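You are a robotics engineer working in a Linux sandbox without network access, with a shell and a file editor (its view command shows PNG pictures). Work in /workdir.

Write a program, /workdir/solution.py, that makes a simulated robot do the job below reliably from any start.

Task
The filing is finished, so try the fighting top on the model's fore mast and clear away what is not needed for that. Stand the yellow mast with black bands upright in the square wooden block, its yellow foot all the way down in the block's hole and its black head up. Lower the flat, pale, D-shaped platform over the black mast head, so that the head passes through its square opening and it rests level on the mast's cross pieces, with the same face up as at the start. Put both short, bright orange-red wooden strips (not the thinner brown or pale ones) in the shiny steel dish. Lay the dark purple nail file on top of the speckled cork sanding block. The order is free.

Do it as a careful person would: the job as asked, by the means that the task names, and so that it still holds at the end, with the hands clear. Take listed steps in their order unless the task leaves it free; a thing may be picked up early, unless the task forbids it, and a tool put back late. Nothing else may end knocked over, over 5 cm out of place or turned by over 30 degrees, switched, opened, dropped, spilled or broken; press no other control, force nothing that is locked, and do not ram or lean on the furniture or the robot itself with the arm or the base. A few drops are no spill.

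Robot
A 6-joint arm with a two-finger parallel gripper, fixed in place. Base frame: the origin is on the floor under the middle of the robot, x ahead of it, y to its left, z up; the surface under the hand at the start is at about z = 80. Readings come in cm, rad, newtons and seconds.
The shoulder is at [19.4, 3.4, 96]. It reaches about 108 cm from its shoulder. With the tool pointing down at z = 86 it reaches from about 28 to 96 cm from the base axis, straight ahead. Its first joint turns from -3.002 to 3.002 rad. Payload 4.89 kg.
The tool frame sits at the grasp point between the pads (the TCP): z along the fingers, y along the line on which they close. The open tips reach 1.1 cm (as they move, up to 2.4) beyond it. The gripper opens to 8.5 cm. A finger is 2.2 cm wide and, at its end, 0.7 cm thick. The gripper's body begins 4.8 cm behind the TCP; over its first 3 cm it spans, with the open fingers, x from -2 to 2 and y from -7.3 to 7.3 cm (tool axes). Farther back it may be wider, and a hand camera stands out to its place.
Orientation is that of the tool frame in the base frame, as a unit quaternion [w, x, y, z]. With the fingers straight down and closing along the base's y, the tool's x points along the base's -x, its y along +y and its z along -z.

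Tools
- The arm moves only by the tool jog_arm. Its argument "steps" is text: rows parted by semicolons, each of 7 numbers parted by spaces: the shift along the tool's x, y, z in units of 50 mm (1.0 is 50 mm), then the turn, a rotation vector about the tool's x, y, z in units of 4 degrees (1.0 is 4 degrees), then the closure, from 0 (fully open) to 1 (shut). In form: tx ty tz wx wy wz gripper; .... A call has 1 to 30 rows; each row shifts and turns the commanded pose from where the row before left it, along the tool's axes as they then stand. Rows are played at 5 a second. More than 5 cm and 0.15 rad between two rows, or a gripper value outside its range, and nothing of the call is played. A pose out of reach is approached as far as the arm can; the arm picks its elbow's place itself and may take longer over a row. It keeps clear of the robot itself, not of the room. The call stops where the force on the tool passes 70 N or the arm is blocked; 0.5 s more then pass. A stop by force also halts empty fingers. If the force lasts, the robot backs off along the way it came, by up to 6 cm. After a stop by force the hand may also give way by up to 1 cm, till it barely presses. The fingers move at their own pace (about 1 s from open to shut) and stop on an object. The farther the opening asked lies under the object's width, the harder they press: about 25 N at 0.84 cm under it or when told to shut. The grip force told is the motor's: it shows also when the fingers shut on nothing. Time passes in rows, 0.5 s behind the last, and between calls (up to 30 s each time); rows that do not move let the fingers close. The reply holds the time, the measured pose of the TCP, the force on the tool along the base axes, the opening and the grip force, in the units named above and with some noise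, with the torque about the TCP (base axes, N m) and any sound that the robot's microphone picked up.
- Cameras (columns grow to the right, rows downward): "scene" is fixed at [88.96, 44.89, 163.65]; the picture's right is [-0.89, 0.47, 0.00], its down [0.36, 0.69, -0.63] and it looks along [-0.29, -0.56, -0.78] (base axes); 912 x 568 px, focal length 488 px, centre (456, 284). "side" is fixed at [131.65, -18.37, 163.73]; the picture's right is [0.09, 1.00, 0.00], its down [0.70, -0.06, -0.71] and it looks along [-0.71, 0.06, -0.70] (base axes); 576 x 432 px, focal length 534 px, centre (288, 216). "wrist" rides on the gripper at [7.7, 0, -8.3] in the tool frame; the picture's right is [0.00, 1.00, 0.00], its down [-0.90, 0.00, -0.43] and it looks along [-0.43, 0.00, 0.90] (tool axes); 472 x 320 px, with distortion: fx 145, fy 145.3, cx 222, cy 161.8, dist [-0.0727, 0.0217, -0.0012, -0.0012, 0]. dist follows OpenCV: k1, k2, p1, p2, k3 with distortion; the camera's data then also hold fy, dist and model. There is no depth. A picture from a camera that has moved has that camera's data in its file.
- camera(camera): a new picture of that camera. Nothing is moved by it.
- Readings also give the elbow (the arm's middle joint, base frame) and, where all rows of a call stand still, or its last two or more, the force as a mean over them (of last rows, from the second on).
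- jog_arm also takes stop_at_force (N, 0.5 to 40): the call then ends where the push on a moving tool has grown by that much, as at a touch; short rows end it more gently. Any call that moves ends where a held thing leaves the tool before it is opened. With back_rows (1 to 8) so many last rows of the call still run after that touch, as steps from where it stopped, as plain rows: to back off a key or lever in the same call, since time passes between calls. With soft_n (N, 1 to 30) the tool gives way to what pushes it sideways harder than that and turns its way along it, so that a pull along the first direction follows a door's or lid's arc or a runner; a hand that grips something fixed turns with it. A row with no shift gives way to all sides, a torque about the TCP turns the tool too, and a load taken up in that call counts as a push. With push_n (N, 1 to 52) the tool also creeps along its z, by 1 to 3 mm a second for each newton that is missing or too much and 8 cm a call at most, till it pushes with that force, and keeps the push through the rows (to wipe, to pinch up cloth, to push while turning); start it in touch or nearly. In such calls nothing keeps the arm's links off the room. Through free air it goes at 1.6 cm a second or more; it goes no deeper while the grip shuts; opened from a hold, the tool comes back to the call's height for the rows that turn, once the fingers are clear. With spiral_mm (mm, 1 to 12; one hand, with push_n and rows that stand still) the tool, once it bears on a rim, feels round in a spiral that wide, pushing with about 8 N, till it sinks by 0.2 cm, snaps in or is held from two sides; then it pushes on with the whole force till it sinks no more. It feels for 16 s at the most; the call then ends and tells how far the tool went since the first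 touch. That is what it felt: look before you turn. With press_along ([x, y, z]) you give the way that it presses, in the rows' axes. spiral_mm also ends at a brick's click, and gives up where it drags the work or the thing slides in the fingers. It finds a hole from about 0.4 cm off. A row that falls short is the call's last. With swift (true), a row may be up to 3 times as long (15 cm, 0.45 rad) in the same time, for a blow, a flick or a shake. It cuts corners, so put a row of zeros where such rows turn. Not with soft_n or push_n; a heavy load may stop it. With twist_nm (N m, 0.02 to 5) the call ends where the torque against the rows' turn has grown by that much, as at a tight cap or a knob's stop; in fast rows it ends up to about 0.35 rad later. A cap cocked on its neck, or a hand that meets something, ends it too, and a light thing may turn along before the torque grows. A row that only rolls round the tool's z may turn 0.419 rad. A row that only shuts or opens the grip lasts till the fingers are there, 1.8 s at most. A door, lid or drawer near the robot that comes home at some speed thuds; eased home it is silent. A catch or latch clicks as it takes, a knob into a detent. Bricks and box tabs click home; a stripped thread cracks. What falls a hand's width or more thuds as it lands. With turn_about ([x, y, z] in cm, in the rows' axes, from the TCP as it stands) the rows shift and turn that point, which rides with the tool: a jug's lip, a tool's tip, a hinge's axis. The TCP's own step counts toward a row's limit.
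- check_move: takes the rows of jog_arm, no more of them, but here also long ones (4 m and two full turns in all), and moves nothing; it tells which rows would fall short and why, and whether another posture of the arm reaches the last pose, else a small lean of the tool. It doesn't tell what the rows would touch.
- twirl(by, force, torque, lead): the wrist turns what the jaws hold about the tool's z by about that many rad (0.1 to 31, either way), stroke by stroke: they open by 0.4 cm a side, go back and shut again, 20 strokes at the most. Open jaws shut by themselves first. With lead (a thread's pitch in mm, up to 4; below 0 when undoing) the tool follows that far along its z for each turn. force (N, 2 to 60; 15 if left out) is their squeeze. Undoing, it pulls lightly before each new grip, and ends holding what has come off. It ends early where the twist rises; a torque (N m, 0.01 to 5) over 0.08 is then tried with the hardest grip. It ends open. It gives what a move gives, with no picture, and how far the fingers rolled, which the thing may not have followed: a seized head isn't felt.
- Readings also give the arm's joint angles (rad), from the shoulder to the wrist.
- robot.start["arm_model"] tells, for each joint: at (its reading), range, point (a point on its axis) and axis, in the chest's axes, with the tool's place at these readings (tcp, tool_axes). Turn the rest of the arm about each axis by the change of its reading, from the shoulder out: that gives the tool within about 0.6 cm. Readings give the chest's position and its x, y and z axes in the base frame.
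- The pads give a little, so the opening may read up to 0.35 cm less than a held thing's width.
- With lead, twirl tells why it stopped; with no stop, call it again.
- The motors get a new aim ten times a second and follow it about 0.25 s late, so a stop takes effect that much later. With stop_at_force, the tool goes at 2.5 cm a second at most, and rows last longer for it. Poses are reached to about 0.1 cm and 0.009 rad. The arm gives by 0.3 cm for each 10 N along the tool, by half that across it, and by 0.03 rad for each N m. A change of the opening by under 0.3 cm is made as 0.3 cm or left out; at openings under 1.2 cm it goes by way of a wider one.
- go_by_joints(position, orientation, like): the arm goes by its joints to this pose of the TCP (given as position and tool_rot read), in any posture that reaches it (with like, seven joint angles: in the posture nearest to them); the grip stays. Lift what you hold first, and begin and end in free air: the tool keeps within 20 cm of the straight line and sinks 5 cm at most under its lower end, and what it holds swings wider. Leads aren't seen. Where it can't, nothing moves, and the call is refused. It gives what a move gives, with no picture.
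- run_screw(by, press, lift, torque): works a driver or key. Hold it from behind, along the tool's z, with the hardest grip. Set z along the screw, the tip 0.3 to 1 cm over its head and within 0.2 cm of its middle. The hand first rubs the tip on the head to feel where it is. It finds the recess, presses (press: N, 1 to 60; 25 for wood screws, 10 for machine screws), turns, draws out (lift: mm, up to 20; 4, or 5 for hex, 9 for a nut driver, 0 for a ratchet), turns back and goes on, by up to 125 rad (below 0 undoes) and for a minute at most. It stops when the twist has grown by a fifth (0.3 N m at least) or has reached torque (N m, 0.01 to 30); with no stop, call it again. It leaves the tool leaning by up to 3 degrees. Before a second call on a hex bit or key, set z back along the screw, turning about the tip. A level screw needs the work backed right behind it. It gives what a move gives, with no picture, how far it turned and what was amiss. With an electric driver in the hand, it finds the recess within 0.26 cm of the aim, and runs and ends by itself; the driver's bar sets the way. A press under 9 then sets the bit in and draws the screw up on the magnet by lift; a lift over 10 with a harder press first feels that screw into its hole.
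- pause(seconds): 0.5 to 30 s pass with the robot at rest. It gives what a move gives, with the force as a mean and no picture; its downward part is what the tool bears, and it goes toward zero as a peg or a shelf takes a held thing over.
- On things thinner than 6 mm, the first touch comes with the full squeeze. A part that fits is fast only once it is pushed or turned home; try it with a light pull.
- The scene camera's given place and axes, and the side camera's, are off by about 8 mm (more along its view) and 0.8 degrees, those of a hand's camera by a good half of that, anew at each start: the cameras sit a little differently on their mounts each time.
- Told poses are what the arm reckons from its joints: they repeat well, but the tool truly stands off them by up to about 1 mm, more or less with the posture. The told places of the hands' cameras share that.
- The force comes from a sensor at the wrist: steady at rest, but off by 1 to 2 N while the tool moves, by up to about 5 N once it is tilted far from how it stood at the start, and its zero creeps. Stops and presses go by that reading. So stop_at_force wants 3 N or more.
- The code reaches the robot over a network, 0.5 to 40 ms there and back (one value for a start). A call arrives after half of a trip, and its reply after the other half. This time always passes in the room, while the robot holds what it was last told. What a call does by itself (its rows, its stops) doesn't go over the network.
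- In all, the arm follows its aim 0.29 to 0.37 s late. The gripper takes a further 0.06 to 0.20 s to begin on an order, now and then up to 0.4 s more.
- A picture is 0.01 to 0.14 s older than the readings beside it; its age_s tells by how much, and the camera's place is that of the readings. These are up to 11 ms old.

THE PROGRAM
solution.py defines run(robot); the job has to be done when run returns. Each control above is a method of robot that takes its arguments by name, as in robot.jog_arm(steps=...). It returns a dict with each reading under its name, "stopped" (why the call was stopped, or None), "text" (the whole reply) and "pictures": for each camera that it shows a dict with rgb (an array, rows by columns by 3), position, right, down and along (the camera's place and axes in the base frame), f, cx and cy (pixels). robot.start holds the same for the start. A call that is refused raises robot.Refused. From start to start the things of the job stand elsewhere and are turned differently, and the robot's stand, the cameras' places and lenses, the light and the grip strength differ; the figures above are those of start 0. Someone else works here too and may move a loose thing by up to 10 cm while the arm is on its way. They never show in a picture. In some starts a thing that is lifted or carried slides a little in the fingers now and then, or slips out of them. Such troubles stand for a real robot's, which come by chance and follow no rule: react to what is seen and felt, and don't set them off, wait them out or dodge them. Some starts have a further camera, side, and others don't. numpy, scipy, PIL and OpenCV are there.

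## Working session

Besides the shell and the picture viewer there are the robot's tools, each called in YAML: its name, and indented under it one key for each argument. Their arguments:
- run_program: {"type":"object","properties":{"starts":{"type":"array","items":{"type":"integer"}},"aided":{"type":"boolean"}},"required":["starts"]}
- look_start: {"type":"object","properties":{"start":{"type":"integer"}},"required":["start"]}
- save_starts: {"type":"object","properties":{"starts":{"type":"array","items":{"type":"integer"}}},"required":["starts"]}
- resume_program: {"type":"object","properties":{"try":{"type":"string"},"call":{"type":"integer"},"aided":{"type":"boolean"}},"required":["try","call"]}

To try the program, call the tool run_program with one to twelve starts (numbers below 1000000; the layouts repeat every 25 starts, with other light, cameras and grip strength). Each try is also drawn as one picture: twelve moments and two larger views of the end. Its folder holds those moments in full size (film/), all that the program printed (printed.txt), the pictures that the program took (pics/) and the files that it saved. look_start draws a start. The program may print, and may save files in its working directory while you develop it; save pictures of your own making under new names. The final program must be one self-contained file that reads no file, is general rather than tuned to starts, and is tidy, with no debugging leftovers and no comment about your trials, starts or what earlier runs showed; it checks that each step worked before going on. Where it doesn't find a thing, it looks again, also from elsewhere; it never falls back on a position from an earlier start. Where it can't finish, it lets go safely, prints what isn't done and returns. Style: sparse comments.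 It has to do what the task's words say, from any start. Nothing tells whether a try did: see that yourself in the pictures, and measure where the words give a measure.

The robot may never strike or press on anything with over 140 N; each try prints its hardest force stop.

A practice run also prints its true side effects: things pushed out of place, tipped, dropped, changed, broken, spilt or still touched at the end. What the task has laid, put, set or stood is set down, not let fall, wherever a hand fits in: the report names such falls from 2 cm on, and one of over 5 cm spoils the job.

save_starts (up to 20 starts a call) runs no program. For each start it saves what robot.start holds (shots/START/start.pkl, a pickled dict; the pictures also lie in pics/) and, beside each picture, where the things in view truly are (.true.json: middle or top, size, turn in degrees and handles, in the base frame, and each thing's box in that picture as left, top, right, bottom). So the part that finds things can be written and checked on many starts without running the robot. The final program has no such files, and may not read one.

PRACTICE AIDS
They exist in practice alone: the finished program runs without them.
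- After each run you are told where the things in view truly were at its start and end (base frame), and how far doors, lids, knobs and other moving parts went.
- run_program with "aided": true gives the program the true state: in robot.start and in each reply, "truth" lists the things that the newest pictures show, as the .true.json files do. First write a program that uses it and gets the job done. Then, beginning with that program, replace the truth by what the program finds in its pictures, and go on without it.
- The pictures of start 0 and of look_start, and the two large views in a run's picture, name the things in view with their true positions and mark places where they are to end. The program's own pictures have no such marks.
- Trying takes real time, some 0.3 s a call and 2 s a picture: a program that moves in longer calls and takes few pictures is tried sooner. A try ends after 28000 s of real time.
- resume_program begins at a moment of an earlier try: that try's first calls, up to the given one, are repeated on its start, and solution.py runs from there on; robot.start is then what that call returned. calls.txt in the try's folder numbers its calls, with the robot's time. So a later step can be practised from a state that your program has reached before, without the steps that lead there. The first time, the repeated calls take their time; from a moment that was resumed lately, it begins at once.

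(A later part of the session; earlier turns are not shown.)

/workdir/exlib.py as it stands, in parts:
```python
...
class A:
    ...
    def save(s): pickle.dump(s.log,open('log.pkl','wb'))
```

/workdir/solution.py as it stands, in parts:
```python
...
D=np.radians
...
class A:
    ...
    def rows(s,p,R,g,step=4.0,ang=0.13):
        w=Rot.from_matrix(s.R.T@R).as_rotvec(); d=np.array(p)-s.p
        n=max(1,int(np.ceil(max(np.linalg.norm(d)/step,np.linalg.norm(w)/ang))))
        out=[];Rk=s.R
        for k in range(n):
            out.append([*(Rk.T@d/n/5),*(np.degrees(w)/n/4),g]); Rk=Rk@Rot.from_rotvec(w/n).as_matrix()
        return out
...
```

run_program:
  starts: [0]
  aided: true

```text
start 0: the program ran to its end; ended at 130 s after 115 calls; force stops 0; side effects: fore mast is still touched; picture: runs/005_start0/film.png
truly, at the start (base frame, cm): fore mast middle [61.7, -4.8, 81.8], turned 45.0 degrees; mast block socket top [42.4, -28.3, 80.8], turned -135.0 degrees; fighting top middle [77.9, -46.0, 80.5], turned -72.0 degrees; mast crosstrees top [55.0, -11.5, 82.6], turned 45.0 degrees; notched trestletree middle [59.5, -48.6, 80.5], turned 111.0 degrees; parts dish top [24.3, -40.9, 81.0], turned -16.0 degrees; notched trestletree middle [64.4, -47.5, 80.5], turned -95.0 degrees; nail file middle [80.0, -23.5, 80.5], turned -57.0 degrees; sanding block middle [86.6, 16.2, 81.5], turned 33.0 degrees; drill switch middle [48.4, -70.0, 97.7], turned to -12.0 degrees (shut -12.0, open 12.0); steel parts dish middle [24.3, -40.9, 81.5], turned -16.0 degrees; drill feed lever middle [45.4, -76.2, 102.1], turned to -0.0 degrees (shut 0.0, open 60.0); cotton rag middle [38.3, -59.3, 80.1], its own corners [[36.8, -50.1, 80.1], [36.8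, -50.2, 80.3], [47.2, -61.0, 80.2], [47.2, -60.8, 80.1]], 52% lying open; drill quill middle [49.5, -73.5, 95.1], slid to -0.0 (shut 0.0, open 3.0); mast holding block middle [42.4, -28.3, 82.1], turned -135.0 degrees; drill chuck middle [49.5, -73.5, 89.9], turned to 0.0 degrees (shut 0.0, open 360.0)
truly, at the end (base frame, cm): fore mast middle [42.7, -28.0, 99.0], turned -121.0 degrees; mast block socket top [42.3, -28.1, 80.8], turned -135.0 degrees; fighting top middle [77.9, -46.0, 80.5], turned -72.0 degrees; mast crosstrees top [42.8, -27.8, 108.4], turned -121.0 degrees; notched trestletree middle [59.5, -48.6, 80.5], turned 111.0 degrees; parts dish top [24.3, -40.9, 81.0], turned -16.0 degrees; notched trestletree middle [64.4, -47.5, 80.5], turned -95.0 degrees; nail file middle [80.0, -23.5, 80.5], turned -57.0 degrees; sanding block middle [86.6, 16.2, 81.5], turned 33.0 degrees; mast holding block middle [42.3, -28.1, 82.1], turned -135.0 degrees; steel parts dish middle [24.3, -40.9, 81.5], turned -16.0 degrees; walnut batten middle [69.2, -28.5, 80.4], turned -174.0 degrees; empty zip bag middle [69.1, -36.5, 80.4], its own corners [[72.8, -29.6, 80.4], [60.7, -35.3, 80.4], [64.6, -43.7, 80.4], [76.8, -37.9, 80.4]], 100% lying open; cotton rag middle [38.3, -59.3, 80.1], its own corners [[36.8, -50.1, 80.1], [36.8, -50.2, 80.3], [47.2, -61.0, 80.2], [47.2, -60.8, 80.1]], 52% lying open; pin vice middle [78.6, -16.3, 81.0], turned -67.0 degrees; cutting mat middle [80.3, -37.8, 80.1], turned -135.0 degrees
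truly, parts that move: drill switch turns from -12 (shut) to 12 (open) degrees: -12 at the start, -12 to -12 on the way, -12 at the end; drill feed lever turns from 0 (shut) to 60 (open) degrees: -0 at the start, -0 to -0 on the way, -0 at the end; drill quill slides from 0 (shut) to 30 (open) mm: -0 at the start, -0 to -0 on the way, -0 at the end; drill chuck turns from 0 (shut) to 360 (open) degrees: 0 at the start, 0 to 0 on the way, 0 at the end
.12, 0.02, 0.03] w 1.08 24.8 
OFF (0.05, -0.05) hover [ 0.12  -0.053  0.255] end [ 0.113 -0.032 -0.505]
    try fore mast [42.6, -28.2, 98.5] -135.0 0
    try mast holding block [42.4, -28.3, 82.1] -135.0 0
jog 2 {} t 104.5 [41.5, -29.29, 92.94] err [0.04 0.05 0.  ] [ 0.03 -0.02 -0.2 ] F [0.6, 0.5, -0.6] [-0.02, -0.04, 0.03] w 1.08 24.6 
jog 3 {} t 105.8 [41.36, -29.33, 93.02] err [ 0.04  0.01 -0.02] [ 0.03 -0.02 -0.2 ] F [0.2, 0.2, -0.4] [-0.01, -0.06, 0.03] w 1.08 24.9 
jog 3 {} t 107.0 [41.37, -29.33, 92.72] err [ 0.05  0.01 -0.02] [ 0.03 -0.02 -0.2 ] F [0.3, 0.0, -0.1] [-0.01, -0.03, 0.05] w 1.08 24.2 
jog 9 {'stop_at_force': 3} t 108.6 [41.39, -29.34, 92.4] err [ 0.07 -0.    0.  ] [ 0.03 -0.02 -0.2 ] F [0.3, 0.3, 0.7] [-0.08, -0.01, 0.03] w 1.08 24.7 stopped in row 5: the force on the tool changed by as much a
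OFF (-0.05, 0.05) hover [-0.008  0.017  0.285] end [-0.001 -0.004 -0.035]
    try fore mast [42.5, -28.3, 98.9] -135.0 1
    try mast holding block [42.4, -28.3, 82.1] -135.0 0
jog 2 {} t 109.6 [41.36, -29.31, 92.94] err [0.04 0.03 0.  ] [ 0.03 -0.02 -0.2 ] F [0.4, 0.2, -0.2] [-0.02, -0.01, 0.04] w 1.08 25.1 
jog 3 {} t 110.8 [41.65, -29.24, 92.72] err [ 0.06 -0.   -0.02] [ 0.03 -0.02 -0.2 ] F [0.2, 0.4, 0.0] [-0.06, 0.0, 0.01] w 1.08 24.7 
jog 10 {'push_n': 6, 'spiral_mm': 4, 'press_along': [0.7071067811865476, 0.0, 0.7071067811865475]} t 128.4 [41.55, -29.32, 92.28] err [0. 0. 0.] [ 0.01 -0.14 -0.35] F [0.6, -0.8, 6.6] [0.02, -0.13, 0.04] w 1.08 25.2 
time_s: 128.4
position: [41.55, -29.32, 92.28]
tool_rot: [0.355, -0.351, 0.854, 0.145]
contact_force: [0.6, -0.8, 6.6]
mean force: [0.04, 0.3, 5.74]
ft_torque: [0.02, -0.13, 0.04]
grip_width: 1.08
grasp_force: 25.2
joint angles: [-1.344, 0.138, 0.0, 2.096, 1.747, 0.923, -2.29]
elbow: [8.03, -5.5, 138.11]
joints allow a turn about the tool's z of: [5.236, -0.698]
the tool went since the first touch: [-0.1, -0.07, -0.13]
chest position: [-0.01, 0.02, 96.01]
chest axes: [[1.0, 0.0, 0.0001], [0.0, 1.0, 0.0], [-0.0001, 0.0, 1.0]]
OFF spiral [ 0.14 -0.12 -0.15]
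    spiral fore mast [42.7, -28.1, 99.0] -121.0 1
    spiral mast holding block [42.3, -28.1, 82.1] -135.0 0
jog 19 {'stop_at_force': 8} t 129.7 [41.57, -29.28, 92.28] err [0.02 0.04 0.  ] [ 0.02 -0.07  0.18] F [0.4, 0.0, 1.4] [-0.08, -0.01, 0.05] w 1.08 25.2 stopped in row 3: the force on the tool changed by as much a
OFF in [ 0.17 -0.08 -0.15]
    in fore mast [42.7, -28.0, 99.0] -121.0 1
    in mast holding block [42.3, -28.1, 82.1] -135.0 0
```

```bash
cd /workdir; grep -v '^jog' runs/005_start0/printed.txt | cut -c1-200 | grep -v 'holding block \[42.4, -28.3, 82.1\] -135' ; grep -A1 push_n runs/005_start0/printed.txt | cut -c1-400
```

```text
    pre fore mast [61.7, -4.8, 81.8] 45.0 85
    at fore mast [61.7, -4.8, 81.8] 45.0 85
    grip fore mast [61.7, -4.8, 81.8] 45.0 85
foot in tool [4.79753554 0.00871134 6.84999259] [-0.70625398 -0.00368539 -0.70793551]
    lift fore mast [61.6, -4.8, 93.8] 45.0 85
u up [ 0.0017652  -0.00344673  0.99998298]
    up fore mast [49.1, -21.0, 105.5] -135.0 0
    up fore mast [49.1, -21.0, 105.5] -135.0 0
    up fore mast [49.1, -21.0, 105.5] -135.0 0
    over fore mast [44.5, -26.3, 102.9] -135.0 0
    behind fore mast [44.0, -26.8, 99.5] -135.0 0
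    touch fore mast [44.0, -26.8, 99.0] -135.0 0
foot z [ 2.13614121 -0.01172835  0.01379245]
OFF (0, 0) hover [0.035 0.046 0.285] end [ 0.025  0.021 -0.006]
    try fore mast [42.5, -28.3, 98.9] -135.0 0
OFF (0.05, 0) hover [0.042 0.025 0.285] end [-0.001  0.025  0.005]
    try fore mast [42.5, -28.3, 98.9] -135.0 0
OFF (-0.05, 0) hover [-0.043 -0.004  0.285] end [-0.104 -0.004  0.01 ]
    try fore mast [42.4, -28.4, 99.0] -135.0 0
OFF (0, 0.05) hover [0.049 0.06  0.295] end [ 0.033  0.035 -0.028]
    try fore mast [42.5, -28.3, 98.9] -135.0 0
OFF (0, -0.05) hover [ 0.077 -0.053  0.295] end [ 0.091 -0.067 -0.475]
    try fore mast [42.6, -28.3, 98.5] -135.0 0
OFF (0.1, 0) hover [ 0.176 -0.011  0.325] end [ 0.162 -0.025  0.005]
    try fore mast [42.6, -28.2, 99.0] -135.0 0
OFF (-0.1, 0) hover [-0.05   0.032  0.275] end [-0.074  0.007 -0.006]
    try fore mast [42.4, -28.3, 98.9] -135.0 0
OFF (0, 0.1) hover [0.028 0.166 0.285] end [ 0.007  0.116 -0.015]
    try fore mast [42.4, -28.2, 99.0] -135.0 0
OFF (0, -0.1) hover [ 0.077 -0.053  0.285] end [ 0.091 -0.053 -0.485]
    try fore mast [42.6, -28.3, 98.5] -135.0 0
OFF (0.05, 0.05) hover [0.07  0.053 0.375] end [ 0.047  0.035 -0.028]
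    try fore mast [42.5, -28.2, 99.0] -135.0 0
OFF (-0.05, -0.05) hover [ 0.014 -0.06   0.285] end [-0.01  -0.079 -0.018]
    try fore mast [42.5, -28.3, 98.9] -135.0 0
OFF (0.05, -0.05) hover [ 0.12  -0.053  0.255] end [ 0.113 -0.032 -0.505]
    try fore mast [42.6, -28.2, 98.5] -135.0 0
OFF (-0.05, 0.05) hover [-0.008  0.017  0.285] end [-0.001 -0.004 -0.035]
    try fore mast [42.5, -28.3, 98.9] -135.0 1
time_s: 128.4
position: [41.55, -29.32, 92.28]
tool_rot: [0.355, -0.351, 0.854, 0.145]
contact_force: [0.6, -0.8, 6.6]
mean force: [0.04, 0.3, 5.74]
ft_torque: [0.02, -0.13, 0.04]
grip_width: 1.08
grasp_force: 25.2
joint angles: [-1.344, 0.138, 0.0, 2.096, 1.747, 0.923, -2.29]
elbow: [8.03, -5.5, 138.11]
joints allow a turn about the tool's z of: [5.236, -0.698]
the tool went since the first touch: [-0.1, -0.07, -0.13]
chest position: [-0.01, 0.02, 96.01]
chest axes: [[1.0, 0.0, 0.0001], [0.0, 1.0, 0.0], [-0.0001, 0.0, 1.0]]
OFF spiral [ 0.14 -0.12 -0.15]
    spiral fore mast [42.7, -28.1, 99.0] -121.0 1
    spiral mast holding block [42.3, -28.1, 82.1] -135.0 0
OFF in [ 0.17 -0.08 -0.15]
    in fore mast [42.7, -28.0, 99.0] -121.0 1
    in mast holding block [42.3, -28.1, 82.1] -135.0 0
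jog 10 {'push_n': 6, 'spiral_mm': 4, 'press_along': [0.7071067811865476, 0.0, 0.7071067811865475]} t 128.4 [41.55, -29.32, 92.28] err [0. 0. 0.] [ 0.01 -0.14 -0.35] F [0.6, -0.8, 6.6] [0.02, -0.13, 0.04] w 1.08 25.2 
time_s: 128.4
```

```bash
cd /workdir; python3 - <<'E'
import pickle,numpy as np,cv2
from PIL import Image
L=pickle.load(open('runs/005_start0/log.pkl','rb'))
print([(i,l[0],l[1]) for i,l in enumerate(L)][4:16])
def crop(i):
    im=L[i][2]['pictures']['wrist']['rgb'][70:310,190:256]; im=(255*(im/255.)**0.7).astype(np.uint8)
    return cv2.resize(im,None,fx=4,fy=4,interpolation=cv2.INTER_CUBIC)
Image.fromarray(np.hstack([crop(i) for i in (6,8,11,12,13,15,23)])).save('v/a.png')
E
```

```text
[(4, 'pre', 'wrist'), (5, 'at', 'wrist'), (6, 'grip', 'wrist'), (7, 'lift', 'wrist'), (8, 'up', 'wrist'), (9, 'up', 'scene'), (10, 'up', 'side'), (11, 'over', 'wrist'), (12, 'behind', 'wrist'), (13, 'touch', 'wrist'), (14, 'mat_hover', 'wrist'), (15, 'try', 'wrist')]
```

View /workdir/v/a.png

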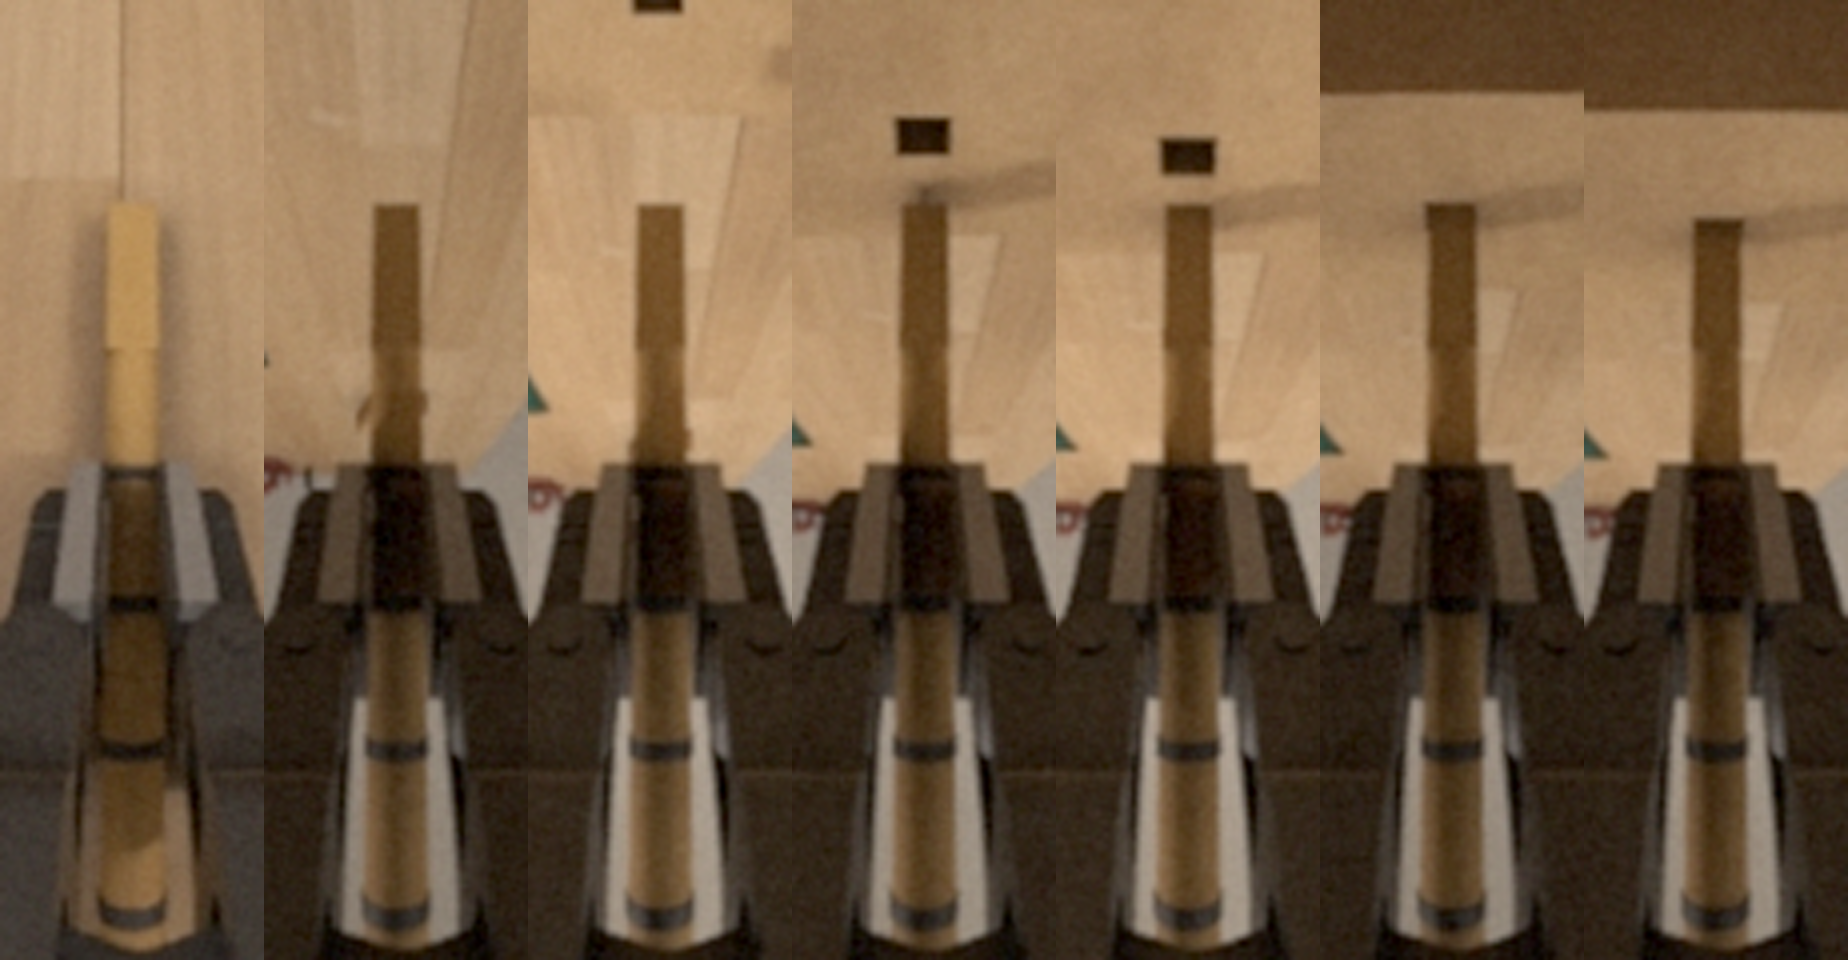

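```bash
cd /workdir; cat > src/a_head.py <<'E'
"""Clear the strips and the nail file away, stand the fore mast in its block and fit the fighting top.

Lengths are in cm and angles in rad, in the base frame unless a name says otherwise.
"""
import itertools

import cv2
import numpy as np
from scipy.optimize import least_squares
from scipy.spatial.transform import Rotation

UP = np.array([0.0, 0.0, 1.0])

JAW = 8.5
TIP_REACH = ([0.0, 1.3, 2.6, 4.3, 6.0, 7.3, 8.5], [2.40, 2.41, 2.38, 2.21, 1.87, 1.52, 1.09])
PAD_HALF = 1.1
FINGER = 0.7
CRUISE = 7.5

THIN = 0.3
MAT_THICK = 0.3
STRIP = (5.4, 0.5)
FILE = (17.8, 1.9)
TOP = (5.7, 7.4)
CORK = (11.0, 6.2, 3.0)
DISH = (5.15, 2.9)
BLOCK = (7.6, 4.2)
HOLE = (1.18, 3.4)
MAST_LENGTH = 29.5
MAST_RADIUS = 0.54
MAST_BANDS = 6.2 + 2.4 * np.arange(7)
MAST_TREES = 24.2
MAST_GRIP = 7.4
MAST_ANGLE = np.pi / 4


class Trouble(Exception):
    """A step did not work; it may be tried again."""


class Dropped(Trouble):
    """What was carried is no longer in the fingers."""


def rot(v):
    return cv2.Rodrigues(np.asarray(v, float))[0]


def rotvec(R):
    return Rotation.from_matrix(R).as_rotvec()


def unit(v):
    return np.asarray(v, float) / np.linalg.norm(v)


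def heading(yaw):
    return np.array([np.cos(yaw), np.sin(yaw), 0.0])


def bearing(v):
    return np.arctan2(v[1], v[0])


def wrap(angle, period=2 * np.pi):
    return (angle + period / 2) % period - period / 2


def at_height(p, z):
    return np.array([p[0], p[1], z], float)


def apart(a, b):
    return np.hypot(a[0] - b[0], a[1] - b[1])


def facing(yaw, pitch=0.0):
    """Fingers down with the camera toward yaw, then swung toward the camera's side by pitch."""
    return np.c_[heading(yaw), heading(yaw - np.pi / 2), -UP] @ rot([0, pitch, 0])


def tip_reach(width):
    return float(np.interp(width, *TIP_REACH))

E
cat > src/b_arm.py <<'E'

class Model:
    """Kinematics and a capsule outline of the arm."""

    def __init__(self, start):
        model = start["arm_model"]
        origin = np.array(start["chest position"], float)
        self.used = [i for i, axis in enumerate(model["axis"]) if np.linalg.norm(axis) > 0.5]
        self.zero, self.limits, points, self.axes = (
            np.array(model[key], float)[self.used] for key in ("at", "range", "point", "axis"))
        self.points = points + origin
        self.tcp = np.array(model["tcp"], float) + origin
        self.tool = Rotation.from_matrix(np.array(model["tool_axes"], float).T).as_matrix()
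        self.base = self.points[0]

    def forward(self, q):
        R, t, points, axes = np.eye(3), np.zeros(3), [], []
        for point, axis, angle in zip(self.points, self.axes, q - self.zero):
            points.append(R @ point + t)
            axes.append(R @ axis)
            turn = rot(axis * angle)
            t, R = t + R @ (point - turn @ point), R @ turn
        return R @ self.tcp + t, R @ self.tool, np.array(points), np.array(axes)

    def inverse(self, p, R, q):
        """Joint angles for a pose, followed on from q; None where they'd pass a limit."""
        for _ in range(25):
            here, turn, points, axes = self.forward(q)
            error = np.r_[p - here, 30 * cv2.Rodrigues(R @ turn.T)[0].ravel()]
            if error @ error < 4e-4:
                margin = np.array([0.05, 0.05, 0.15, 0.05, 0.05, 0.08])
                inside = np.all(q > self.limits[:, 0] + margin) and np.all(q < self.limits[:, 1] - 0.06)
                return q if inside and abs(np.sin(q[4])) > 0.25 else None
            J = np.r_[np.cross(axes, here - points).T, 30 * axes.T]
            step = np.linalg.solve(J.T @ J + 0.3 * np.eye(6), J.T @ error)
            q = q + step * min(1.0, 0.4 / np.abs(step).max())
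        return None

    def capsules(self, q, width):
        """(end, end, radius) for the arm's links, and for the hand."""
        p, R, P, A = self.forward(q)
        elbow = P[2] + A[1] * ((P[1] - P[2]) @ A[1])
        links = [(P[0] - 18 * UP, P[0], 8.0), (P[0], P[1], 7.0), (P[1], elbow, 5.5), (elbow, P[2], 6.0),
                 (P[2], P[3], 4.0), (P[3] - 1.5 * A[3], P[4], 4.2), (P[4] + 1.5 * A[4], P[4] - 10 * A[4], 4.2)]
        y = width / 2 + 0.6
        hand = [((0, 0, -25.5), (0, 0, -9), 4.2), ((0, 0, -12), (7.7, 0, -9.5), 2.8),
                ((0, -5.2, -5), (0, 5.2, -5), 2.2), ((0, y, -3), (0, y, 1.2), 1.3), ((0, -y, -3), (0, -y, 1.2), 1.3)]
        return links, [(p + R @ a, p + R @ b, r) for a, b, r in hand]


def gap(points, capsules):
    """The least distance between points and capsules."""
    a, b, r = (np.array(part)[:, None] for part in zip(*capsules))
    along = np.clip(((points - a) * (b - a)).sum(-1) / ((b - a) ** 2).sum(-1), 0, 1)
    return (np.linalg.norm(points - a - along[..., None] * (b - a), axis=-1) - r).min()


class Arm:
    """Moves the tool. (p, R) is the commanded pose, (true_p, true_R) the measured one."""

    def __init__(self, robot):
        self.robot = robot
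        self.model = Model(robot.start)
        self.bench = 80.0
        self.closure = 0.0
        self.load = None
        self.obstacle = None
        self.read(robot.start)
        self.p, self.R = self.true_p, self.true_R

    def read(self, reply):
        self.true_p = np.array(reply["position"], float)
        self.true_R = Rotation.from_quat(np.roll(reply["tool_rot"], -1)).as_matrix()
        self.q = np.array(reply["joint angles"], float)[self.model.used]
        self.width = reply["grip_width"]
        self.force = np.array(reply["contact_force"], float)

    def split(self, p, R):
        """A tool orientation as a lean and a yaw; the yaw is counted so that the wrist stays in range."""
        axis = np.cross(-UP, R[:, 2])
        lean = axis * np.arccos(np.clip(-R[2, 2], -1, 1)) / max(np.linalg.norm(axis), 1e-9)
        out = p - 24 * R[:, 2] - self.model.base
        middle = bearing(out) - np.arcsin(min(1, 13.3 / np.hypot(*out[:2]))) + np.pi
        return lean, middle + wrap(bearing(rot(-lean) @ R[:, 0]) - middle)

    def line(self, start, end, step=4.0, ease=False):
        """Poses from start (left out) to end."""
        (lean0, yaw0), (lean1, yaw1) = self.split(*start), self.split(*end)
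        turn = np.hypot(np.linalg.norm(lean1 - lean0), yaw1 - yaw0)
        count = max(1, int(np.ceil(max(np.linalg.norm(end[0] - start[0]) / step, turn / 0.12))))
        shares = np.ones(count)
        if ease and count > 1:
            shares = np.r_[0.35, 0.7, np.ones(count - 2), 0.7, 0.35]
        return [(start[0] + t * (end[0] - start[0]), rot(lean0 + t * (lean1 - lean0)) @ facing(yaw0 + t * (yaw1 - yaw0)))
                for t in np.cumsum(shares) / shares.sum()]

    def posture(self, p, R):
        out = p - self.model.base
        q1 = bearing(out) - np.arcsin(min(1, 13.3 / np.hypot(*out[:2])))
        return self.model.inverse(p, R, np.array([q1, 0.4, 1.6, 2.0, np.pi / 2, q1 + np.pi - self.split(p, R)[1]]))

    def room(self, p, R, q=None, obstacle=None):
        """How far arm, hand and load keep from each other and from the standing mast; -inf out of reach."""
        q = self.posture(p, R) if q is None else q
        if q is None:
            return -np.inf
        obstacle = self.obstacle if obstacle is None else obstacle
        links, hand = self.model.capsules(q, JAW)
        room = gap(np.array([hand[1][1], p]), links[:5]) - 3
        if self.load is not None:
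            load = p + self.load @ R.T
            room = min(room, gap(load, links))
            hand += [(point, point + 0.01, 0.5) for point in load]
        return room if obstacle is None else min(room, gap(obstacle, links + hand) - 0.5)

    def hang(self, R):
        """How far the hand and its load reach below the TCP."""
        points = [(PAD_HALF, 0, 2.4), (-PAD_HALF, 0, 2.4), (10.5, 0, -7.5)]
        points = np.array(points if self.load is None else points + list(self.load))
        return -(points @ R[2]).min()

    def within_reach(self, p, R):
        inward = unit(at_height(self.model.base - p, 0))
        spots = (p + inward * shift for shift in (0, 1, 2, 3.5, 5, 7, 10, 14, 18, -2, -4))
        return next((spot for spot in spots if self.posture(spot, R) is not None), p)

    def routes(self, p, R):
        """Ways to a pose as lists of corners: up, across and down, the low ones first."""
        start = (self.p, self.R)
        low = self.bench + CRUISE + max(self.hang(turn) for _, turn in [start] + self.line(start, (p, R), 50))
        heights = [low, low + 8]
        if self.obstacle is not None:
            heights.append(low - self.bench - CRUISE + self.obstacle[:, 2].max() + 4)
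        for swing, height in itertools.product((0, 0.35, -0.35), heights):
            if swing and self.obstacle is None:
                return
            corners = []
            for spot, turn in (start, (p, R)):
                raised = at_height(spot, max(spot[2], height))
                if spot[2] < low - 3:
                    corners.append((at_height(spot, spot[2] + 2.5), turn))
                corners.append((self.within_reach(raised, turn), turn))
                if spot is p and spot[2] < low - 3:
                    corners[-2:] = corners[:-3:-1]
                if spot is not p and swing:
                    aside = self.model.base + rot(swing * UP) @ (at_height(raised, height) - self.model.base)
                    corners.append((self.within_reach(aside, turn), turn))
            yield corners + [(p, R)]

    def travel(self, p, R):
        """Go to a pose by the first way on which everything keeps clear."""
        best, most = None, -np.inf
        wanted = min(3.0, self.room(self.p, self.R, self.q) - 0.2, self.room(p, R) - 0.2)
        for corners in self.routes(p, R):
            poses, q, room = [], self.q, np.inf
            for corner in corners:
                last = poses[-1] if poses else (self.p, self.R)
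                if np.linalg.norm(corner[0] - last[0]) > 0.01 or np.abs(corner[1] - last[1]).max() > 1e-3:
                    poses += self.line(last, corner, ease=True)
            for pose in poses:
                q = self.model.inverse(*pose, q)
                room = -np.inf if q is None else min(room, self.room(*pose, q))
                if room <= most:
                    break
            if room > most:
                best, most = poses, room
            if most >= wanted:
                break
        if best is None or most < min(1.0, wanted):
            raise Trouble("no clear way for the arm")
        self.play(best + [(p, R)])

    def play(self, poses, guard=None):
        """Run through the poses, one a row. Returns True where the guard ended it at a touch."""
        for first in range(0, len(poses), 30):
            part, rows, (p, R) = poses[first:first + 30], [], (self.p, self.R)
            for next_p, next_R in part:
                row = np.r_[R.T @ (next_p - p) / 5, np.degrees(rotvec(R.T @ next_R)) / 4, self.closure]
                rows.append(" ".join(f"{value:.6f}" for value in row))
                p, R = next_p, next_R
            options = {"stop_at_force": guard} if guard else {}
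            reply = self.robot.jog_arm(steps="; ".join(rows), **options)
            self.read(reply)
            why = reply["stopped"]
            if why and guard and "as was asked" in why:
                way = unit(p - self.p)
                self.p, self.R = self.p + way * ((self.true_p - self.p) @ way), R
                return True
            astray = np.linalg.norm(self.true_p - p) > 0.4 or np.linalg.norm(rotvec(R.T @ self.true_R)) > 0.02
            settled = first + 30 >= len(poses) and np.linalg.norm(self.force) < 4
            self.p, self.R = (self.true_p, self.true_R) if why or (astray and settled) else (p, R)
            if why and "left the tool" in why:
                self.load = None
                raise Dropped("it slipped out of the fingers")
            if why:
                raise Trouble(f"the arm was stopped: {why}")
        return False

    def move(self, p, R=None, step=3.0, guard=None):
        """A straight move."""
        end = (np.asarray(p, float), self.R if R is None else R)
        return self.play(self.line((self.p, self.R), end, step, ease=not guard) + [end], guard)

    def lower(self, z, guard=3.0, slow=0.8):
        """Go straight down to z, gently over the last part. Returns True at a touch."""
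        if self.p[2] > z + slow + 0.2 and self.move(at_height(self.p, z + slow), step=0.4, guard=guard + 1):
            return True
        return self.move(at_height(self.p, z), step=0.1, guard=guard)

    def open_to(self, width):
        self.closure = float(np.clip(1 - width / JAW, 0, 1))
        self.load = None
        self.play([(self.p, self.R)])

    def shut(self):
        self.closure = 1.0
        self.play([(self.p, self.R)] * 2)

E
cat > aided.py <<'E'
import pickle
class Rec:
    def __init__(s,robot):
        s.r=robot; s.start=robot.start; s.log=[]; s.last=robot.start; s.tag=''; s.Refused=robot.Refused
    def jog_arm(s,**k):
        o=s.r.jog_arm(**k); s.last=o
        print('   jog',k['steps'].count(';')+1,k.get('stop_at_force',''),'t',o['time_s'],o['position'],'F',o['contact_force'],'w',o['grip_width'],o['grasp_force'],(o['stopped'] or '')[:70],[l for l in o['text'].split('\n') if 'sound' in l or 'thud' in l or 'hear' in l])
        return o
    def camera(s,**k):
        o=s.r.camera(**k); s.log.append((s.tag,k['camera'],o,{a:b for a,b in s.last.items() if a not in('pictures','truth')})); return o
def run(robot):
    robot=Rec(robot)
    try: job(robot)
    finally: pickle.dump(robot.log,open('log.pkl','wb'))
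NAMES=('fore mast','mast block socket','fighting top','notched trestletree','nail file','sanding block','parts dish')
def job(robot):
    a=Arm(robot); D=np.radians; T={}; 
    def note(tr):
        new={}
        for t in tr:
            if t['name'] in NAMES: new.setdefault(t['name'],[]).append(t)
        for n,ts in new.items():
            for t in ts:
                t['p']=np.array(t.get('centre',t.get('top')),float); t['a']=D(t['yaw'])
                if n in T and min(np.linalg.norm(t['p']-o['p']) for o in T[n])>0.35:
                    print('TRUTH',n,t['p'],t['yaw'],t.get('tilt'),'in tool',np.round(a.true_R.T@(t['p']-a.true_p),2),'t',robot.last['time_s'])
            if len(ts)>=len(T.get(n,[])): T[n]=ts
    note(robot.start['truth'])
    def shot(tag,cam='wrist'):
        robot.tag=tag; print('shot',tag,cam); note(robot.camera(camera=cam)['truth'])
    def natural(p,yaw,period=np.pi):
        m=bearing(p-a.model.base)+np.pi-0.2; return m+wrap(yaw-m,period)
    def look(p,yaw,h,tag):
        R=facing(yaw); a.travel(a.within_reach(at_height(p,p[2]+h),R),R); shot(tag)
    c=np.array([66,-36,80.3])
    for k,(y,pit,h,off) in enumerate(((140,0.4,22,(-6,4)),(140,0,14,(-3,3)),(50,0,14,(0,0)),(230,0,14,(0,0)))):
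        a.travel(c+[*off,h],facing(D(y),pit)); shot('cal%d'%k)
    shot('over','scene')
    def pick(name,get,width,opening,along=0):
        for _ in range(4):
            t=get(); yaw=natural(t['p'],t['a']+(np.pi/2 if name=='top' else 0)); a.open_to(JAW); look(t['p'],yaw,10,'look '+name)
            t2=get()
            if apart(t2['p'],t['p'])<1: break
        t=t2; p=t['p']+heading(t['a'])*along; zs=t['foot_top_z'][0]
        a.open_to(opening); a.move(at_height(p,zs+tip_reach(opening)+2.5)); shot('near '+name)
        a.lower(zs+tip_reach(opening)-0.3); print('touch at',a.true_p[2]-tip_reach(a.width))
        a.move(a.p+UP*(tip_reach(width)-tip_reach(a.width)+0.05)); a.shut(); print('GRIP',name,a.width)
        if abs(a.width-width)>0.3: a.open_to(opening); a.move(a.p+3*UP); raise Trouble('grip')
        held=a.true_R.T@(t['p']-a.true_p); dy=wrap(t['a']-yaw); a.load=held[None]; shot('held '+name)
        a.move(a.p+3*UP); shot('lifted '+name); return held,dy
    def retry(f):
        for _ in range(4):
            try: return f()
            except Trouble as e:
                print('TROUBLE',e); shot('trouble'); shot('trouble','scene'); a.open_to(JAW); a.move(a.p+3*UP)
    def outside():
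        s=[t for t in T['notched trestletree'] if apart(t['p'],T['parts dish'][0]['p'])>4.5]; return sorted(s,key=lambda t:t['p'][0])
    look(T['parts dish'][0]['p'],natural(T['parts dish'][0]['p'],0,1e-3),12,'look dish')
    for k in (-1,1):
        def strip():
            shot('over','scene'); 
            if not outside(): return
            pick('strip',lambda:outside()[0],0.5,1.7)
            for _ in range(2):
                d=T['parts dish'][0]['p']; yaw=natural(d,0,1e-3); look(d,yaw,12,'held dish')
            d=T['parts dish'][0]['p']; a.move(at_height(d+heading(yaw+np.pi/2)*1.2*k,86)); a.lower(82.2,slow=1.2); print('dish touch',a.true_p[2]-2.41); a.open_to(1.3); a.move(a.p+UP*9); a.open_to(JAW); shot('after dish')
        retry(strip)
    look(T['sanding block'][0]['p'],natural(T['sanding block'][0]['p'],0,1e-3),12,'look cork')
    def file():
        held,dy=pick('file',lambda:T['nail file'][0],1.9,2.8,3.0)
        for _ in range(2):
            t=T['sanding block'][0]; yaw=natural(t['p'],t['a']); look(t['p'],yaw,11,'held cork')
        t=T['sanding block'][0]; a.travel(at_height(t['p']-a.R@held,87),a.R); a.lower(85.1); print('cork touch',a.true_p[2]-2.4); a.open_to(2.9); a.move(a.p+UP*2); a.open_to(JAW); look(t['p'],yaw,11,'after cork')
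    retry(file)
    def column(b): return np.array([[b[0],b[1],z] for z in np.linspace(84,110.3,14)]+[[b[0]+i*2.8,b[1]+j*2.8,105] for i in(-1,1) for j in(-1,1)])
    b=T['mast block socket'][0]['p']; look(at_height(b,84.2),natural(b,T['mast block socket'][0]['a'],np.pi/2),10,'look block')
    t=T['fighting top'][0]; room=a.room(at_height(t['p'],82.2),facing(natural(t['p'],t['a']+np.pi/2)),obstacle=column(b)); print('ROOM',room)
    def park():
        held,dy=pick('top',lambda:T['fighting top'][0],5.7,6.8); spot=b+[28.5,10.5,0]; R=facing(natural(spot,0,1e-3))
        print('park room',a.room(at_height(spot,82.2),R,obstacle=column(b)))
        a.travel(at_height(spot,84),R); a.lower(81.9); a.open_to(6.8); a.move(a.p+3*UP)
    if room<3: retry(park)
    def mast():
        for _ in range(2):
            m=T['fore mast'][0]; a.open_to(JAW); look(m['p'],natural(m['p'],m['a']+np.pi/2),13,'look mast')
        m=T['fore mast'][0]; tl=D(90-m['tilt']); tl=D(4.9) if m['tilt']==85 else tl
        cr=[t for t in robot.log[-1][2]['truth'] if t['name']=='mast crosstrees'][0]['top']; ya=bearing(m['p']-cr); ya=m['a'] if abs(wrap(ya-m['a']))<0.02 else ya
        u=-heading(ya)*np.cos(tl)+UP*np.sin(tl); F=m['p']-14.75*u; G=F+7.4*u; R=facing(ya,MAST_ANGLE-tl); p=at_height(G,80.15)-R@[-1.1,0,2.41]
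        a.open_to(3.4); a.travel(p+8*UP,R); shot('pre mast'); a.move(p+UP); a.lower(p[2]); shot('at mast'); a.shut(); print('GRIP mast',a.width)
        if abs(a.width-1.08)>0.2: raise Trouble('grip')
        Ft=a.true_R.T@(F-a.true_p); Ft[1]=0; ut=a.true_R.T@u; a.load=np.array([Ft+ut*s for s in np.linspace(0,29.5,12)]); shot('held mast')
        a.move(a.p+3*UP)
        for _ in range(2):
            s=T['mast block socket'][0]; b=at_height(s['p'],84.2); yaw=D(225)+wrap(s['a']-D(225),np.pi/2); R2=facing(yaw,-MAST_ANGLE)
            a.travel(b-heading(yaw)*2.5+UP*4-R2@Ft,R2); shot('up mast'); print('MAST',T['fore mast'][0]['p']-(a.true_p+a.true_R@(Ft+14.75*ut)),T['fore mast'][0]['tilt'],T['fore mast'][0]['yaw'])
        shot('up mast','scene')
        a.move(b-heading(yaw)*2.2+UP*0.8-R2@Ft); a.lower(a.p[2]-1.6,slow=2); shot('touch mast'); z0=a.true_p[2]; a.move(a.p+UP*0.25)
        offs=sorted(itertools.product(np.arange(-3,4)*0.06,repeat=2),key=lambda o:np.hypot(*o))
        for o in offs[:30]:
            a.move(at_height(b+heading(yaw)*o[0]+heading(yaw+np.pi/2)*o[1]-R2@Ft,z0+0.2)); hit=a.lower(z0-0.45)
            print('PROBE',np.round(o,2),np.round(a.true_p+a.true_R@Ft-b,3),hit)
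            if not hit: break
            a.move(a.p+UP*0.25)
        else:
            print('NOT IN'); return False
        shot('in mast'); a.lower(z0-3.7,guard=6); print('DEPTH',z0-a.true_p[2]); shot('bottom mast'); a.open_to(3.6); a.move(a.p+heading(yaw)*7+UP*2); a.obstacle=column(b); shot('free mast'); shot('free mast','scene')
        return True
    if not retry(mast): return
    def top():
        s=T['mast block socket'][0]; b=at_height(s['p'],105.0)
        a.open_to(JAW); yaw=natural(b,s['a'],np.pi/2)
        look(b,yaw,10,'look head'); look(b-heading(yaw)*6,yaw,10,'look head')
        held,dy=pick('top',lambda:T['fighting top'][0],5.7,6.8)
        m=T['fore mast'][0]; yaw=D(135); R=facing(yaw); 
        a.travel(at_height(b-heading(yaw)*6,116.5),R); shot('held head'); shot('held head','scene')
        cr=np.array([t for t in robot.log[-1][2]['truth'] if t['name']=='mast crosstrees'][0]['top']); print('CROSS',cr,T['fore mast'][0])
        held=a.true_R.T@(T['fighting top'][0]['p']-a.true_p)
        a.move(at_height(cr-a.R@held,114)); shot('above head'); a.move(at_height(a.p,112.8)); a.lower(110); shot('half head'); a.lower(106.5); print('top touch',a.true_p[2]-tip_reach(a.width)); shot('on head'); a.open_to(7.2); a.move(a.p+UP*9); a.open_to(JAW); shot('after head'); a.move(a.p+UP*3-heading(yaw)*3); shot('after head'); shot('after head','scene')
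    retry(top)
E
cat src/a_head.py src/b_arm.py aided.py > solution.py
```

```text
(no output)
```

run_program:
  starts: [1,7]
  aided: true

```text
start 1: the program ran to its end; ended at 238 s after 173 calls; force stops 0; side effects: none; picture: runs/006_start1/film.png
truly, at the start (base frame, cm): fore mast middle [61.7, -4.8, 81.8], turned 45.0 degrees; mast block socket top [42.4, -28.3, 80.8], turned -135.0 degrees; fighting top middle [76.2, -27.1, 80.5], turned -131.0 degrees; mast crosstrees top [55.0, -11.5, 82.6], turned 45.0 degrees; notched trestletree middle [77.4, -44.6, 80.5], turned 80.0 degrees; parts dish top [15.0, -41.7, 81.0], turned 88.0 degrees; notched trestletree middle [79.7, -34.1, 80.5], turned 122.0 degrees; nail file middle [80.0, -23.5, 80.5], turned -57.0 degrees; sanding block middle [80.6, 8.4, 81.5], turned -65.0 degrees; mast holding block middle [42.4, -28.3, 82.1], turned -135.0 degrees; pin vice middle [78.6, -16.3, 81.0], turned -67.0 degrees; walnut batten middle [69.2, -28.5, 80.4], turned -174.0 degrees; glue tube cap middle [81.8, -15.2, 81.0], turned 174.0 degrees; glue tube middle [81.6, -17.1, 80.7], turned 174.0 degrees; black bottle cap middle [82.3, -22.2, 80.7], turned -135.0 degrees; marker cap middle [87.1, -12.6, 80.7], turned 111.0 degrees
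truly, at the end (base frame, cm): fore mast middle [42.4, -28.3, 95.5], turned -135.0 degrees; mast block socket top [42.4, -28.3, 80.8], turned -135.0 degrees; fighting top middle [42.4, -28.1, 105.2], turned -135.0 degrees; mast crosstrees top [42.4, -28.3, 105.0], turned -135.0 degrees; notched trestletree middle [16.3, -41.8, 81.1], turned 91.0 degrees; parts dish top [15.0, -41.7, 81.0], turned 88.0 degrees; notched trestletree middle [13.9, -41.6, 81.1], turned 91.0 degrees; nail file middle [80.9, 8.3, 83.2], turned -65.0 degrees; sanding block middle [80.6, 8.3, 81.5], turned -65.0 degrees; mast holding block middle [42.4, -28.3, 82.1], turned -135.0 degrees
truly, parts that move: serving lay shaft turns from 0 (shut) to 360 (open) degrees: -0 at the start, -0 to -0 on the way, -0 at the end; drill switch turns from -12 (shut) to 12 (open) degrees: -12 at the start, -12 to -12 on the way, -12 at the end; drill chuck turns from 0 (shut) to 360 (open) degrees: 0 at the start, 0 to 0 on the way, 0 at the end
 [-0.2, 0.1, 0.4] w 8.53 0.0  []
shot look top wrist
   jog 1  t 206.2 [76.3, -27.09, 90.49] F [-0.2, 0.3, 0.6] w 6.8 0.1  []
   jog 6  t 208.1 [76.31, -27.08, 84.44] F [-0.1, 0.0, 0.5] w 6.8 0.1  []
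shot near top wrist
   jog 6 4.0 t 210.1 [76.26, -27.15, 82.42] F [0.0, 0.2, 1.0] w 6.8 0.0  []
   jog 9 3.0 t 212.2 [76.27, -27.13, 81.98] F [0.1, 0.0, 0.9] w 6.85 0.0 stopped in row 8: the force on the tool changed by as much as was aske []
touch at 80.33884615384616
   jog 2  t 213.4 [76.26, -27.14, 82.28] F [0.2, 0.0, 0.1] w 6.8 0.1  []
   jog 2  t 215.1 [76.26, -27.13, 82.3] F [0.1, 0.3, 0.3] w 5.65 37.9  []
GRIP top 5.65
shot held top wrist
   jog 2  t 216.2 [76.26, -27.14, 85.31] F [0.1, 0.0, -0.1] w 5.65 37.5  []
shot lifted top wrist
TRUTH fighting top [ 76.2 -27.1  83.5] -131.0 0 in tool [ 0.08 -0.02  1.81] t 216.2
   jog 16  t 220.2 [46.67, -32.42, 116.49] F [-0.1, 0.2, 0.0] w 5.65 37.7  []
shot held head wrist
TRUTH fighting top [ 46.6 -32.4 114.6] -135.0 0 in tool [ 0.07 -0.03  1.89] t 220.2
shot held head scene
CROSS [ 42.2 -28.1 105. ] {'name': 'fore mast', 'centre': [42.3, -28.2, 95.6], 'size': [5.0, 6.4, 29.5], 'yaw': -135.0, 'tilt': 1, 'foot_top_z': [80.8, 110.3], 'p': array([ 42.3, -28.2,  95.6]), 'a': np.float64(-2.356194490192345)}
   jog 6  t 222.2 [42.34, -27.98, 113.93] F [0.3, 0.4, 0.3] w 5.65 37.6  []
shot above head wrist
TRUTH fighting top [ 42.2 -27.9 112.1] -135.0 0 in tool [ 0.16 -0.04  1.83] t 222.2
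   jog 2  t 223.3 [42.32, -27.99, 112.84] F [-0.4, 0.2, 0.5] w 5.65 37.3  []
   jog 6 4.0 t 225.2 [42.34, -27.99, 110.78] F [-0.4, -0.1, 0.7] w 5.65 37.0  []
   jog 9 3.0 t 227.8 [42.36, -28.0, 110.0] F [-0.3, 0.3, 0.4] w 5.65 38.3  []
shot half head wrist
TRUTH fighting top [ 42.3 -27.9 108.2] -135.0 0 in tool [0.12 0.03 1.8 ] t 227.8
   jog 8 4.0 t 230.1 [42.33, -28.01, 107.26] F [0.2, 0.2, 0.4] w 5.65 37.5  []
   jog 9 3.0 t 231.8 [42.34, -27.97, 107.02] F [0.0, -0.1, 1.0] w 5.65 37.3 stopped in row 6: the force on the tool changed by as much as was aske []
top touch 105.08
shot on head wrist
TRUTH fighting top [ 42.3 -27.9 105.2] -135.0 0 in tool [0.09 0.02 1.82] t 231.8
   jog 1  t 233.1 [42.34, -27.97, 107.02] F [0.1, 0.0, 0.7] w 7.25 0.0  []
   jog 6  t 235.0 [42.36, -28.0, 116.06] F [0.2, 0.3, 0.0] w 7.25 0.0  []
   jog 1  t 236.3 [42.36, -28.01, 116.05] F [0.4, 0.2, 0.0] w 8.53 0.0  []
shot after head wrist
   jog 5  t 238.1 [44.46, -30.15, 119.03] F [0.3, 0.2, 0.6] w 8.53 0.1  []
shot after head wrist
shot after head scene

start 7: the program ran to its end; ended at 283 s after 223 calls; force stops 0; side effects: fore mast is still touched; picture: runs/006_start7/film.png
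truly, at the start (base frame, cm): fore mast middle [61.7, -4.8, 81.8], turned 45.0 degrees; mast block socket top [42.4, -28.3, 80.8], turned -135.0 degrees; fighting top middle [80.9, -45.4, 80.5], turned -130.0 degrees; mast crosstrees top [55.0, -11.5, 82.6], turned 45.0 degrees; notched trestletree middle [53.5, -48.8, 80.5], turned -138.0 degrees; parts dish top [15.2, -45.6, 81.0], turned 97.0 degrees; notched trestletree middle [70.2, -50.6, 80.5], turned 25.0 degrees; nail file middle [79.9, -23.5, 80.5], turned -57.0 degrees; sanding block middle [74.4, 13.4, 81.5], turned -163.0 degrees; mast holding block middle [42.4, -28.3, 82.1], turned -135.0 degrees; walnut batten middle [69.2, -28.5, 80.4], turned -174.0 degrees; empty zip bag middle [69.1, -36.5, 80.4], its own corners [[72.8, -29.6, 80.4], [60.7, -35.3, 80.4], [64.6, -43.7, 80.4], [76.8, -37.9, 80.4]], 100% lying open; pin vice middle [78.6, -16.3, 81.0], turned -67.0 degrees; glue tube middle [81.6, -17.1, 80.7], turned 174.0 degrees; black bottle cap middle [82.3, -22.2, 80.7], turned -135.0 degrees
truly, at the end (base frame, cm): fore mast middle [42.6, -27.8, 99.2], turned -134.0 degrees; mast block socket top [42.4, -28.3, 80.8], turned -135.0 degrees; fighting top middle [71.0, -17.8, 80.5], turned -117.0 degrees; mast crosstrees top [42.8, -27.7, 108.6], turned -134.0 degrees; notched trestletree middle [16.3, -45.4, 81.1], turned -91.0 degrees; parts dish top [15.2, -45.6, 81.0], turned 97.0 degrees; notched trestletree middle [13.9, -45.5, 81.1], turned -91.0 degrees; nail file middle [74.5, 13.4, 83.2], turned 17.0 degrees; sanding block middle [74.4, 13.4, 81.5], turned -163.0 degrees; mast holding block middle [42.4, -28.3, 82.1], turned -135.0 degrees; walnut batten middle [69.2, -28.5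, 80.4], turned -174.0 degrees; empty zip bag middle [69.1, -36.5, 80.4], its own corners [[72.8, -29.6, 80.4], [60.7, -35.3, 80.4], [64.6, -43.7, 80.4], [76.8, -37.9, 80.4]], 100% lying open; cotton rag middle [38.3, -59.3, 80.1], its own corners [[36.8, -50.1, 80.1], [36.8, -50.2, 80.3], [47.2, -61.0, 80.2], [47.2, -60.9, 80.1]], 52% lying open; steel parts dish middle [15.2, -45.6, 81.5], turned 97.0 degrees; pin vice middle [78.6, -16.3, 81.0], turned -67.0 degrees; cutting mat middle [80.3, -37.8, 80.1], turned -135.0 degrees
truly, parts that move: serving bobbin slides from 0 (shut) to 130 (open) mm: 0 at the start, 0 to 0 on the way, 0 at the end; drill switch turns from -12 (shut) to 12 (open) degrees: -12 at the start, -12 to -12 on the way, -12 at the end; serving crank turns from 0 (shut) to 360 (open) degrees: -0 at the start, -0 to -0 on the way, -0 at the end; serving lay shaft turns from 0 (shut) to 360 (open) degrees: -0 at the start, -0 to -0 on the way, -0 at the end; drill chuck turns from 0 (shut) to 360 (open) degrees: 0 at the start, 0 to 0 on the way, 0 at the end; drill quill slides from 0 (shut) to 30 (open) mm: -0 at the start, -0 to -0 on the way, -0 at the end
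9.1 [41.51, -29.16, 92.59] F [1.0, -0.1, -0.9] w 1.08 21.6  []
   jog 2  t 260.1 [41.19, -29.2, 92.6] F [1.4, 0.1, -1.0] w 1.08 21.8  []
   jog 8 3.0 t 261.5 [41.21, -29.21, 92.41] F [1.1, 0.3, -0.4] w 1.08 21.4 stopped in row 4: the force on the tool changed by as much as was aske []
PROBE [ 0.12 -0.12] [-0.147  0.157  0.05 ] True
   jog 2  t 262.5 [41.23, -29.2, 92.6] F [1.0, 0.2, -0.6] w 1.08 21.8  []
   jog 2  t 263.5 [41.31, -29.39, 92.6] F [1.0, 0.1, -0.6] w 1.08 21.9  []
   jog 8 3.0 t 264.9 [41.31, -29.4, 92.41] F [1.4, -0.3, -0.1] w 1.08 21.6 stopped in row 4: the force on the tool changed by as much as was aske []
PROBE [0.12 0.12] [-0.047 -0.033  0.05 ] True
   jog 2  t 265.9 [41.3, -29.4, 92.7] F [1.9, -0.2, -1.1] w 1.08 21.9  []
   jog 2  t 266.9 [41.47, -29.07, 92.57] F [1.5, -0.1, -1.0] w 1.08 20.7  []
   jog 8 3.0 t 268.2 [41.49, -29.06, 92.41] F [1.9, -0.2, -0.1] w 1.08 21.9 stopped in row 4: the force on the tool changed by as much as was aske []
PROBE [-0.18  0.  ] [0.133 0.307 0.05 ] True
   jog 2  t 269.3 [41.48, -29.07, 92.69] F [1.9, 0.0, -0.4] w 1.08 21.9  []
   jog 2  t 270.3 [41.25, -29.06, 92.58] F [1.6, -0.2, -0.6] w 1.08 22.6  []
   jog 8 3.0 t 271.8 [41.19, -29.1, 92.39] F [1.3, -0.4, -0.2] w 1.08 22.1 stopped in row 5: the force on the tool changed by as much as was aske []
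PROBE [ 0.   -0.18] [-0.172  0.264  0.029] True
   jog 2  t 272.8 [41.18, -29.11, 92.69] F [1.3, -0.2, -0.5] w 1.08 21.7  []
   jog 2  t 273.8 [41.45, -29.32, 92.57] F [1.2, 0.2, -0.5] w 1.08 21.4  []
   jog 8 3.0 t 275.2 [41.45, -29.33, 92.4] F [1.3, -0.1, -0.4] w 1.08 21.9 stopped in row 4: the force on the tool changed by as much as was aske []
PROBE [0.   0.18] [0.088 0.034 0.039] True
   jog 2  t 276.2 [41.46, -29.33, 92.7] F [1.2, -0.6, -1.1] w 1.08 21.6  []
   jog 2  t 277.2 [41.23, -29.31, 92.58] F [1.8, -0.4, -0.8] w 1.08 22.0  []
   jog 8 3.0 t 278.6 [41.23, -29.34, 92.37] F [1.7, -0.4, -0.2] w 1.08 22.2 stopped in row 4: the force on the tool changed by as much as was aske []
PROBE [0.18 0.  ] [-0.132  0.024  0.009] True
   jog 2  t 279.6 [41.23, -29.32, 92.58] F [1.6, -0.2, -0.8] w 1.08 21.9  []
   jog 2  t 280.6 [41.43, -28.97, 92.59] F [1.4, -0.2, -1.4] w 1.08 21.5  []
   jog 8 3.0 t 282.2 [41.41, -28.99, 92.4] F [1.1, -0.4, -0.4] w 1.08 21.8 stopped in row 5: the force on the tool changed by as much as was aske []
PROBE [-0.18 -0.06] [0.048 0.374 0.039] True
   jog 2  t 283.2 [41.43, -28.99, 92.59] F [1.3, -0.3, -0.9] w 1.08 21.2  []
NOT IN
```

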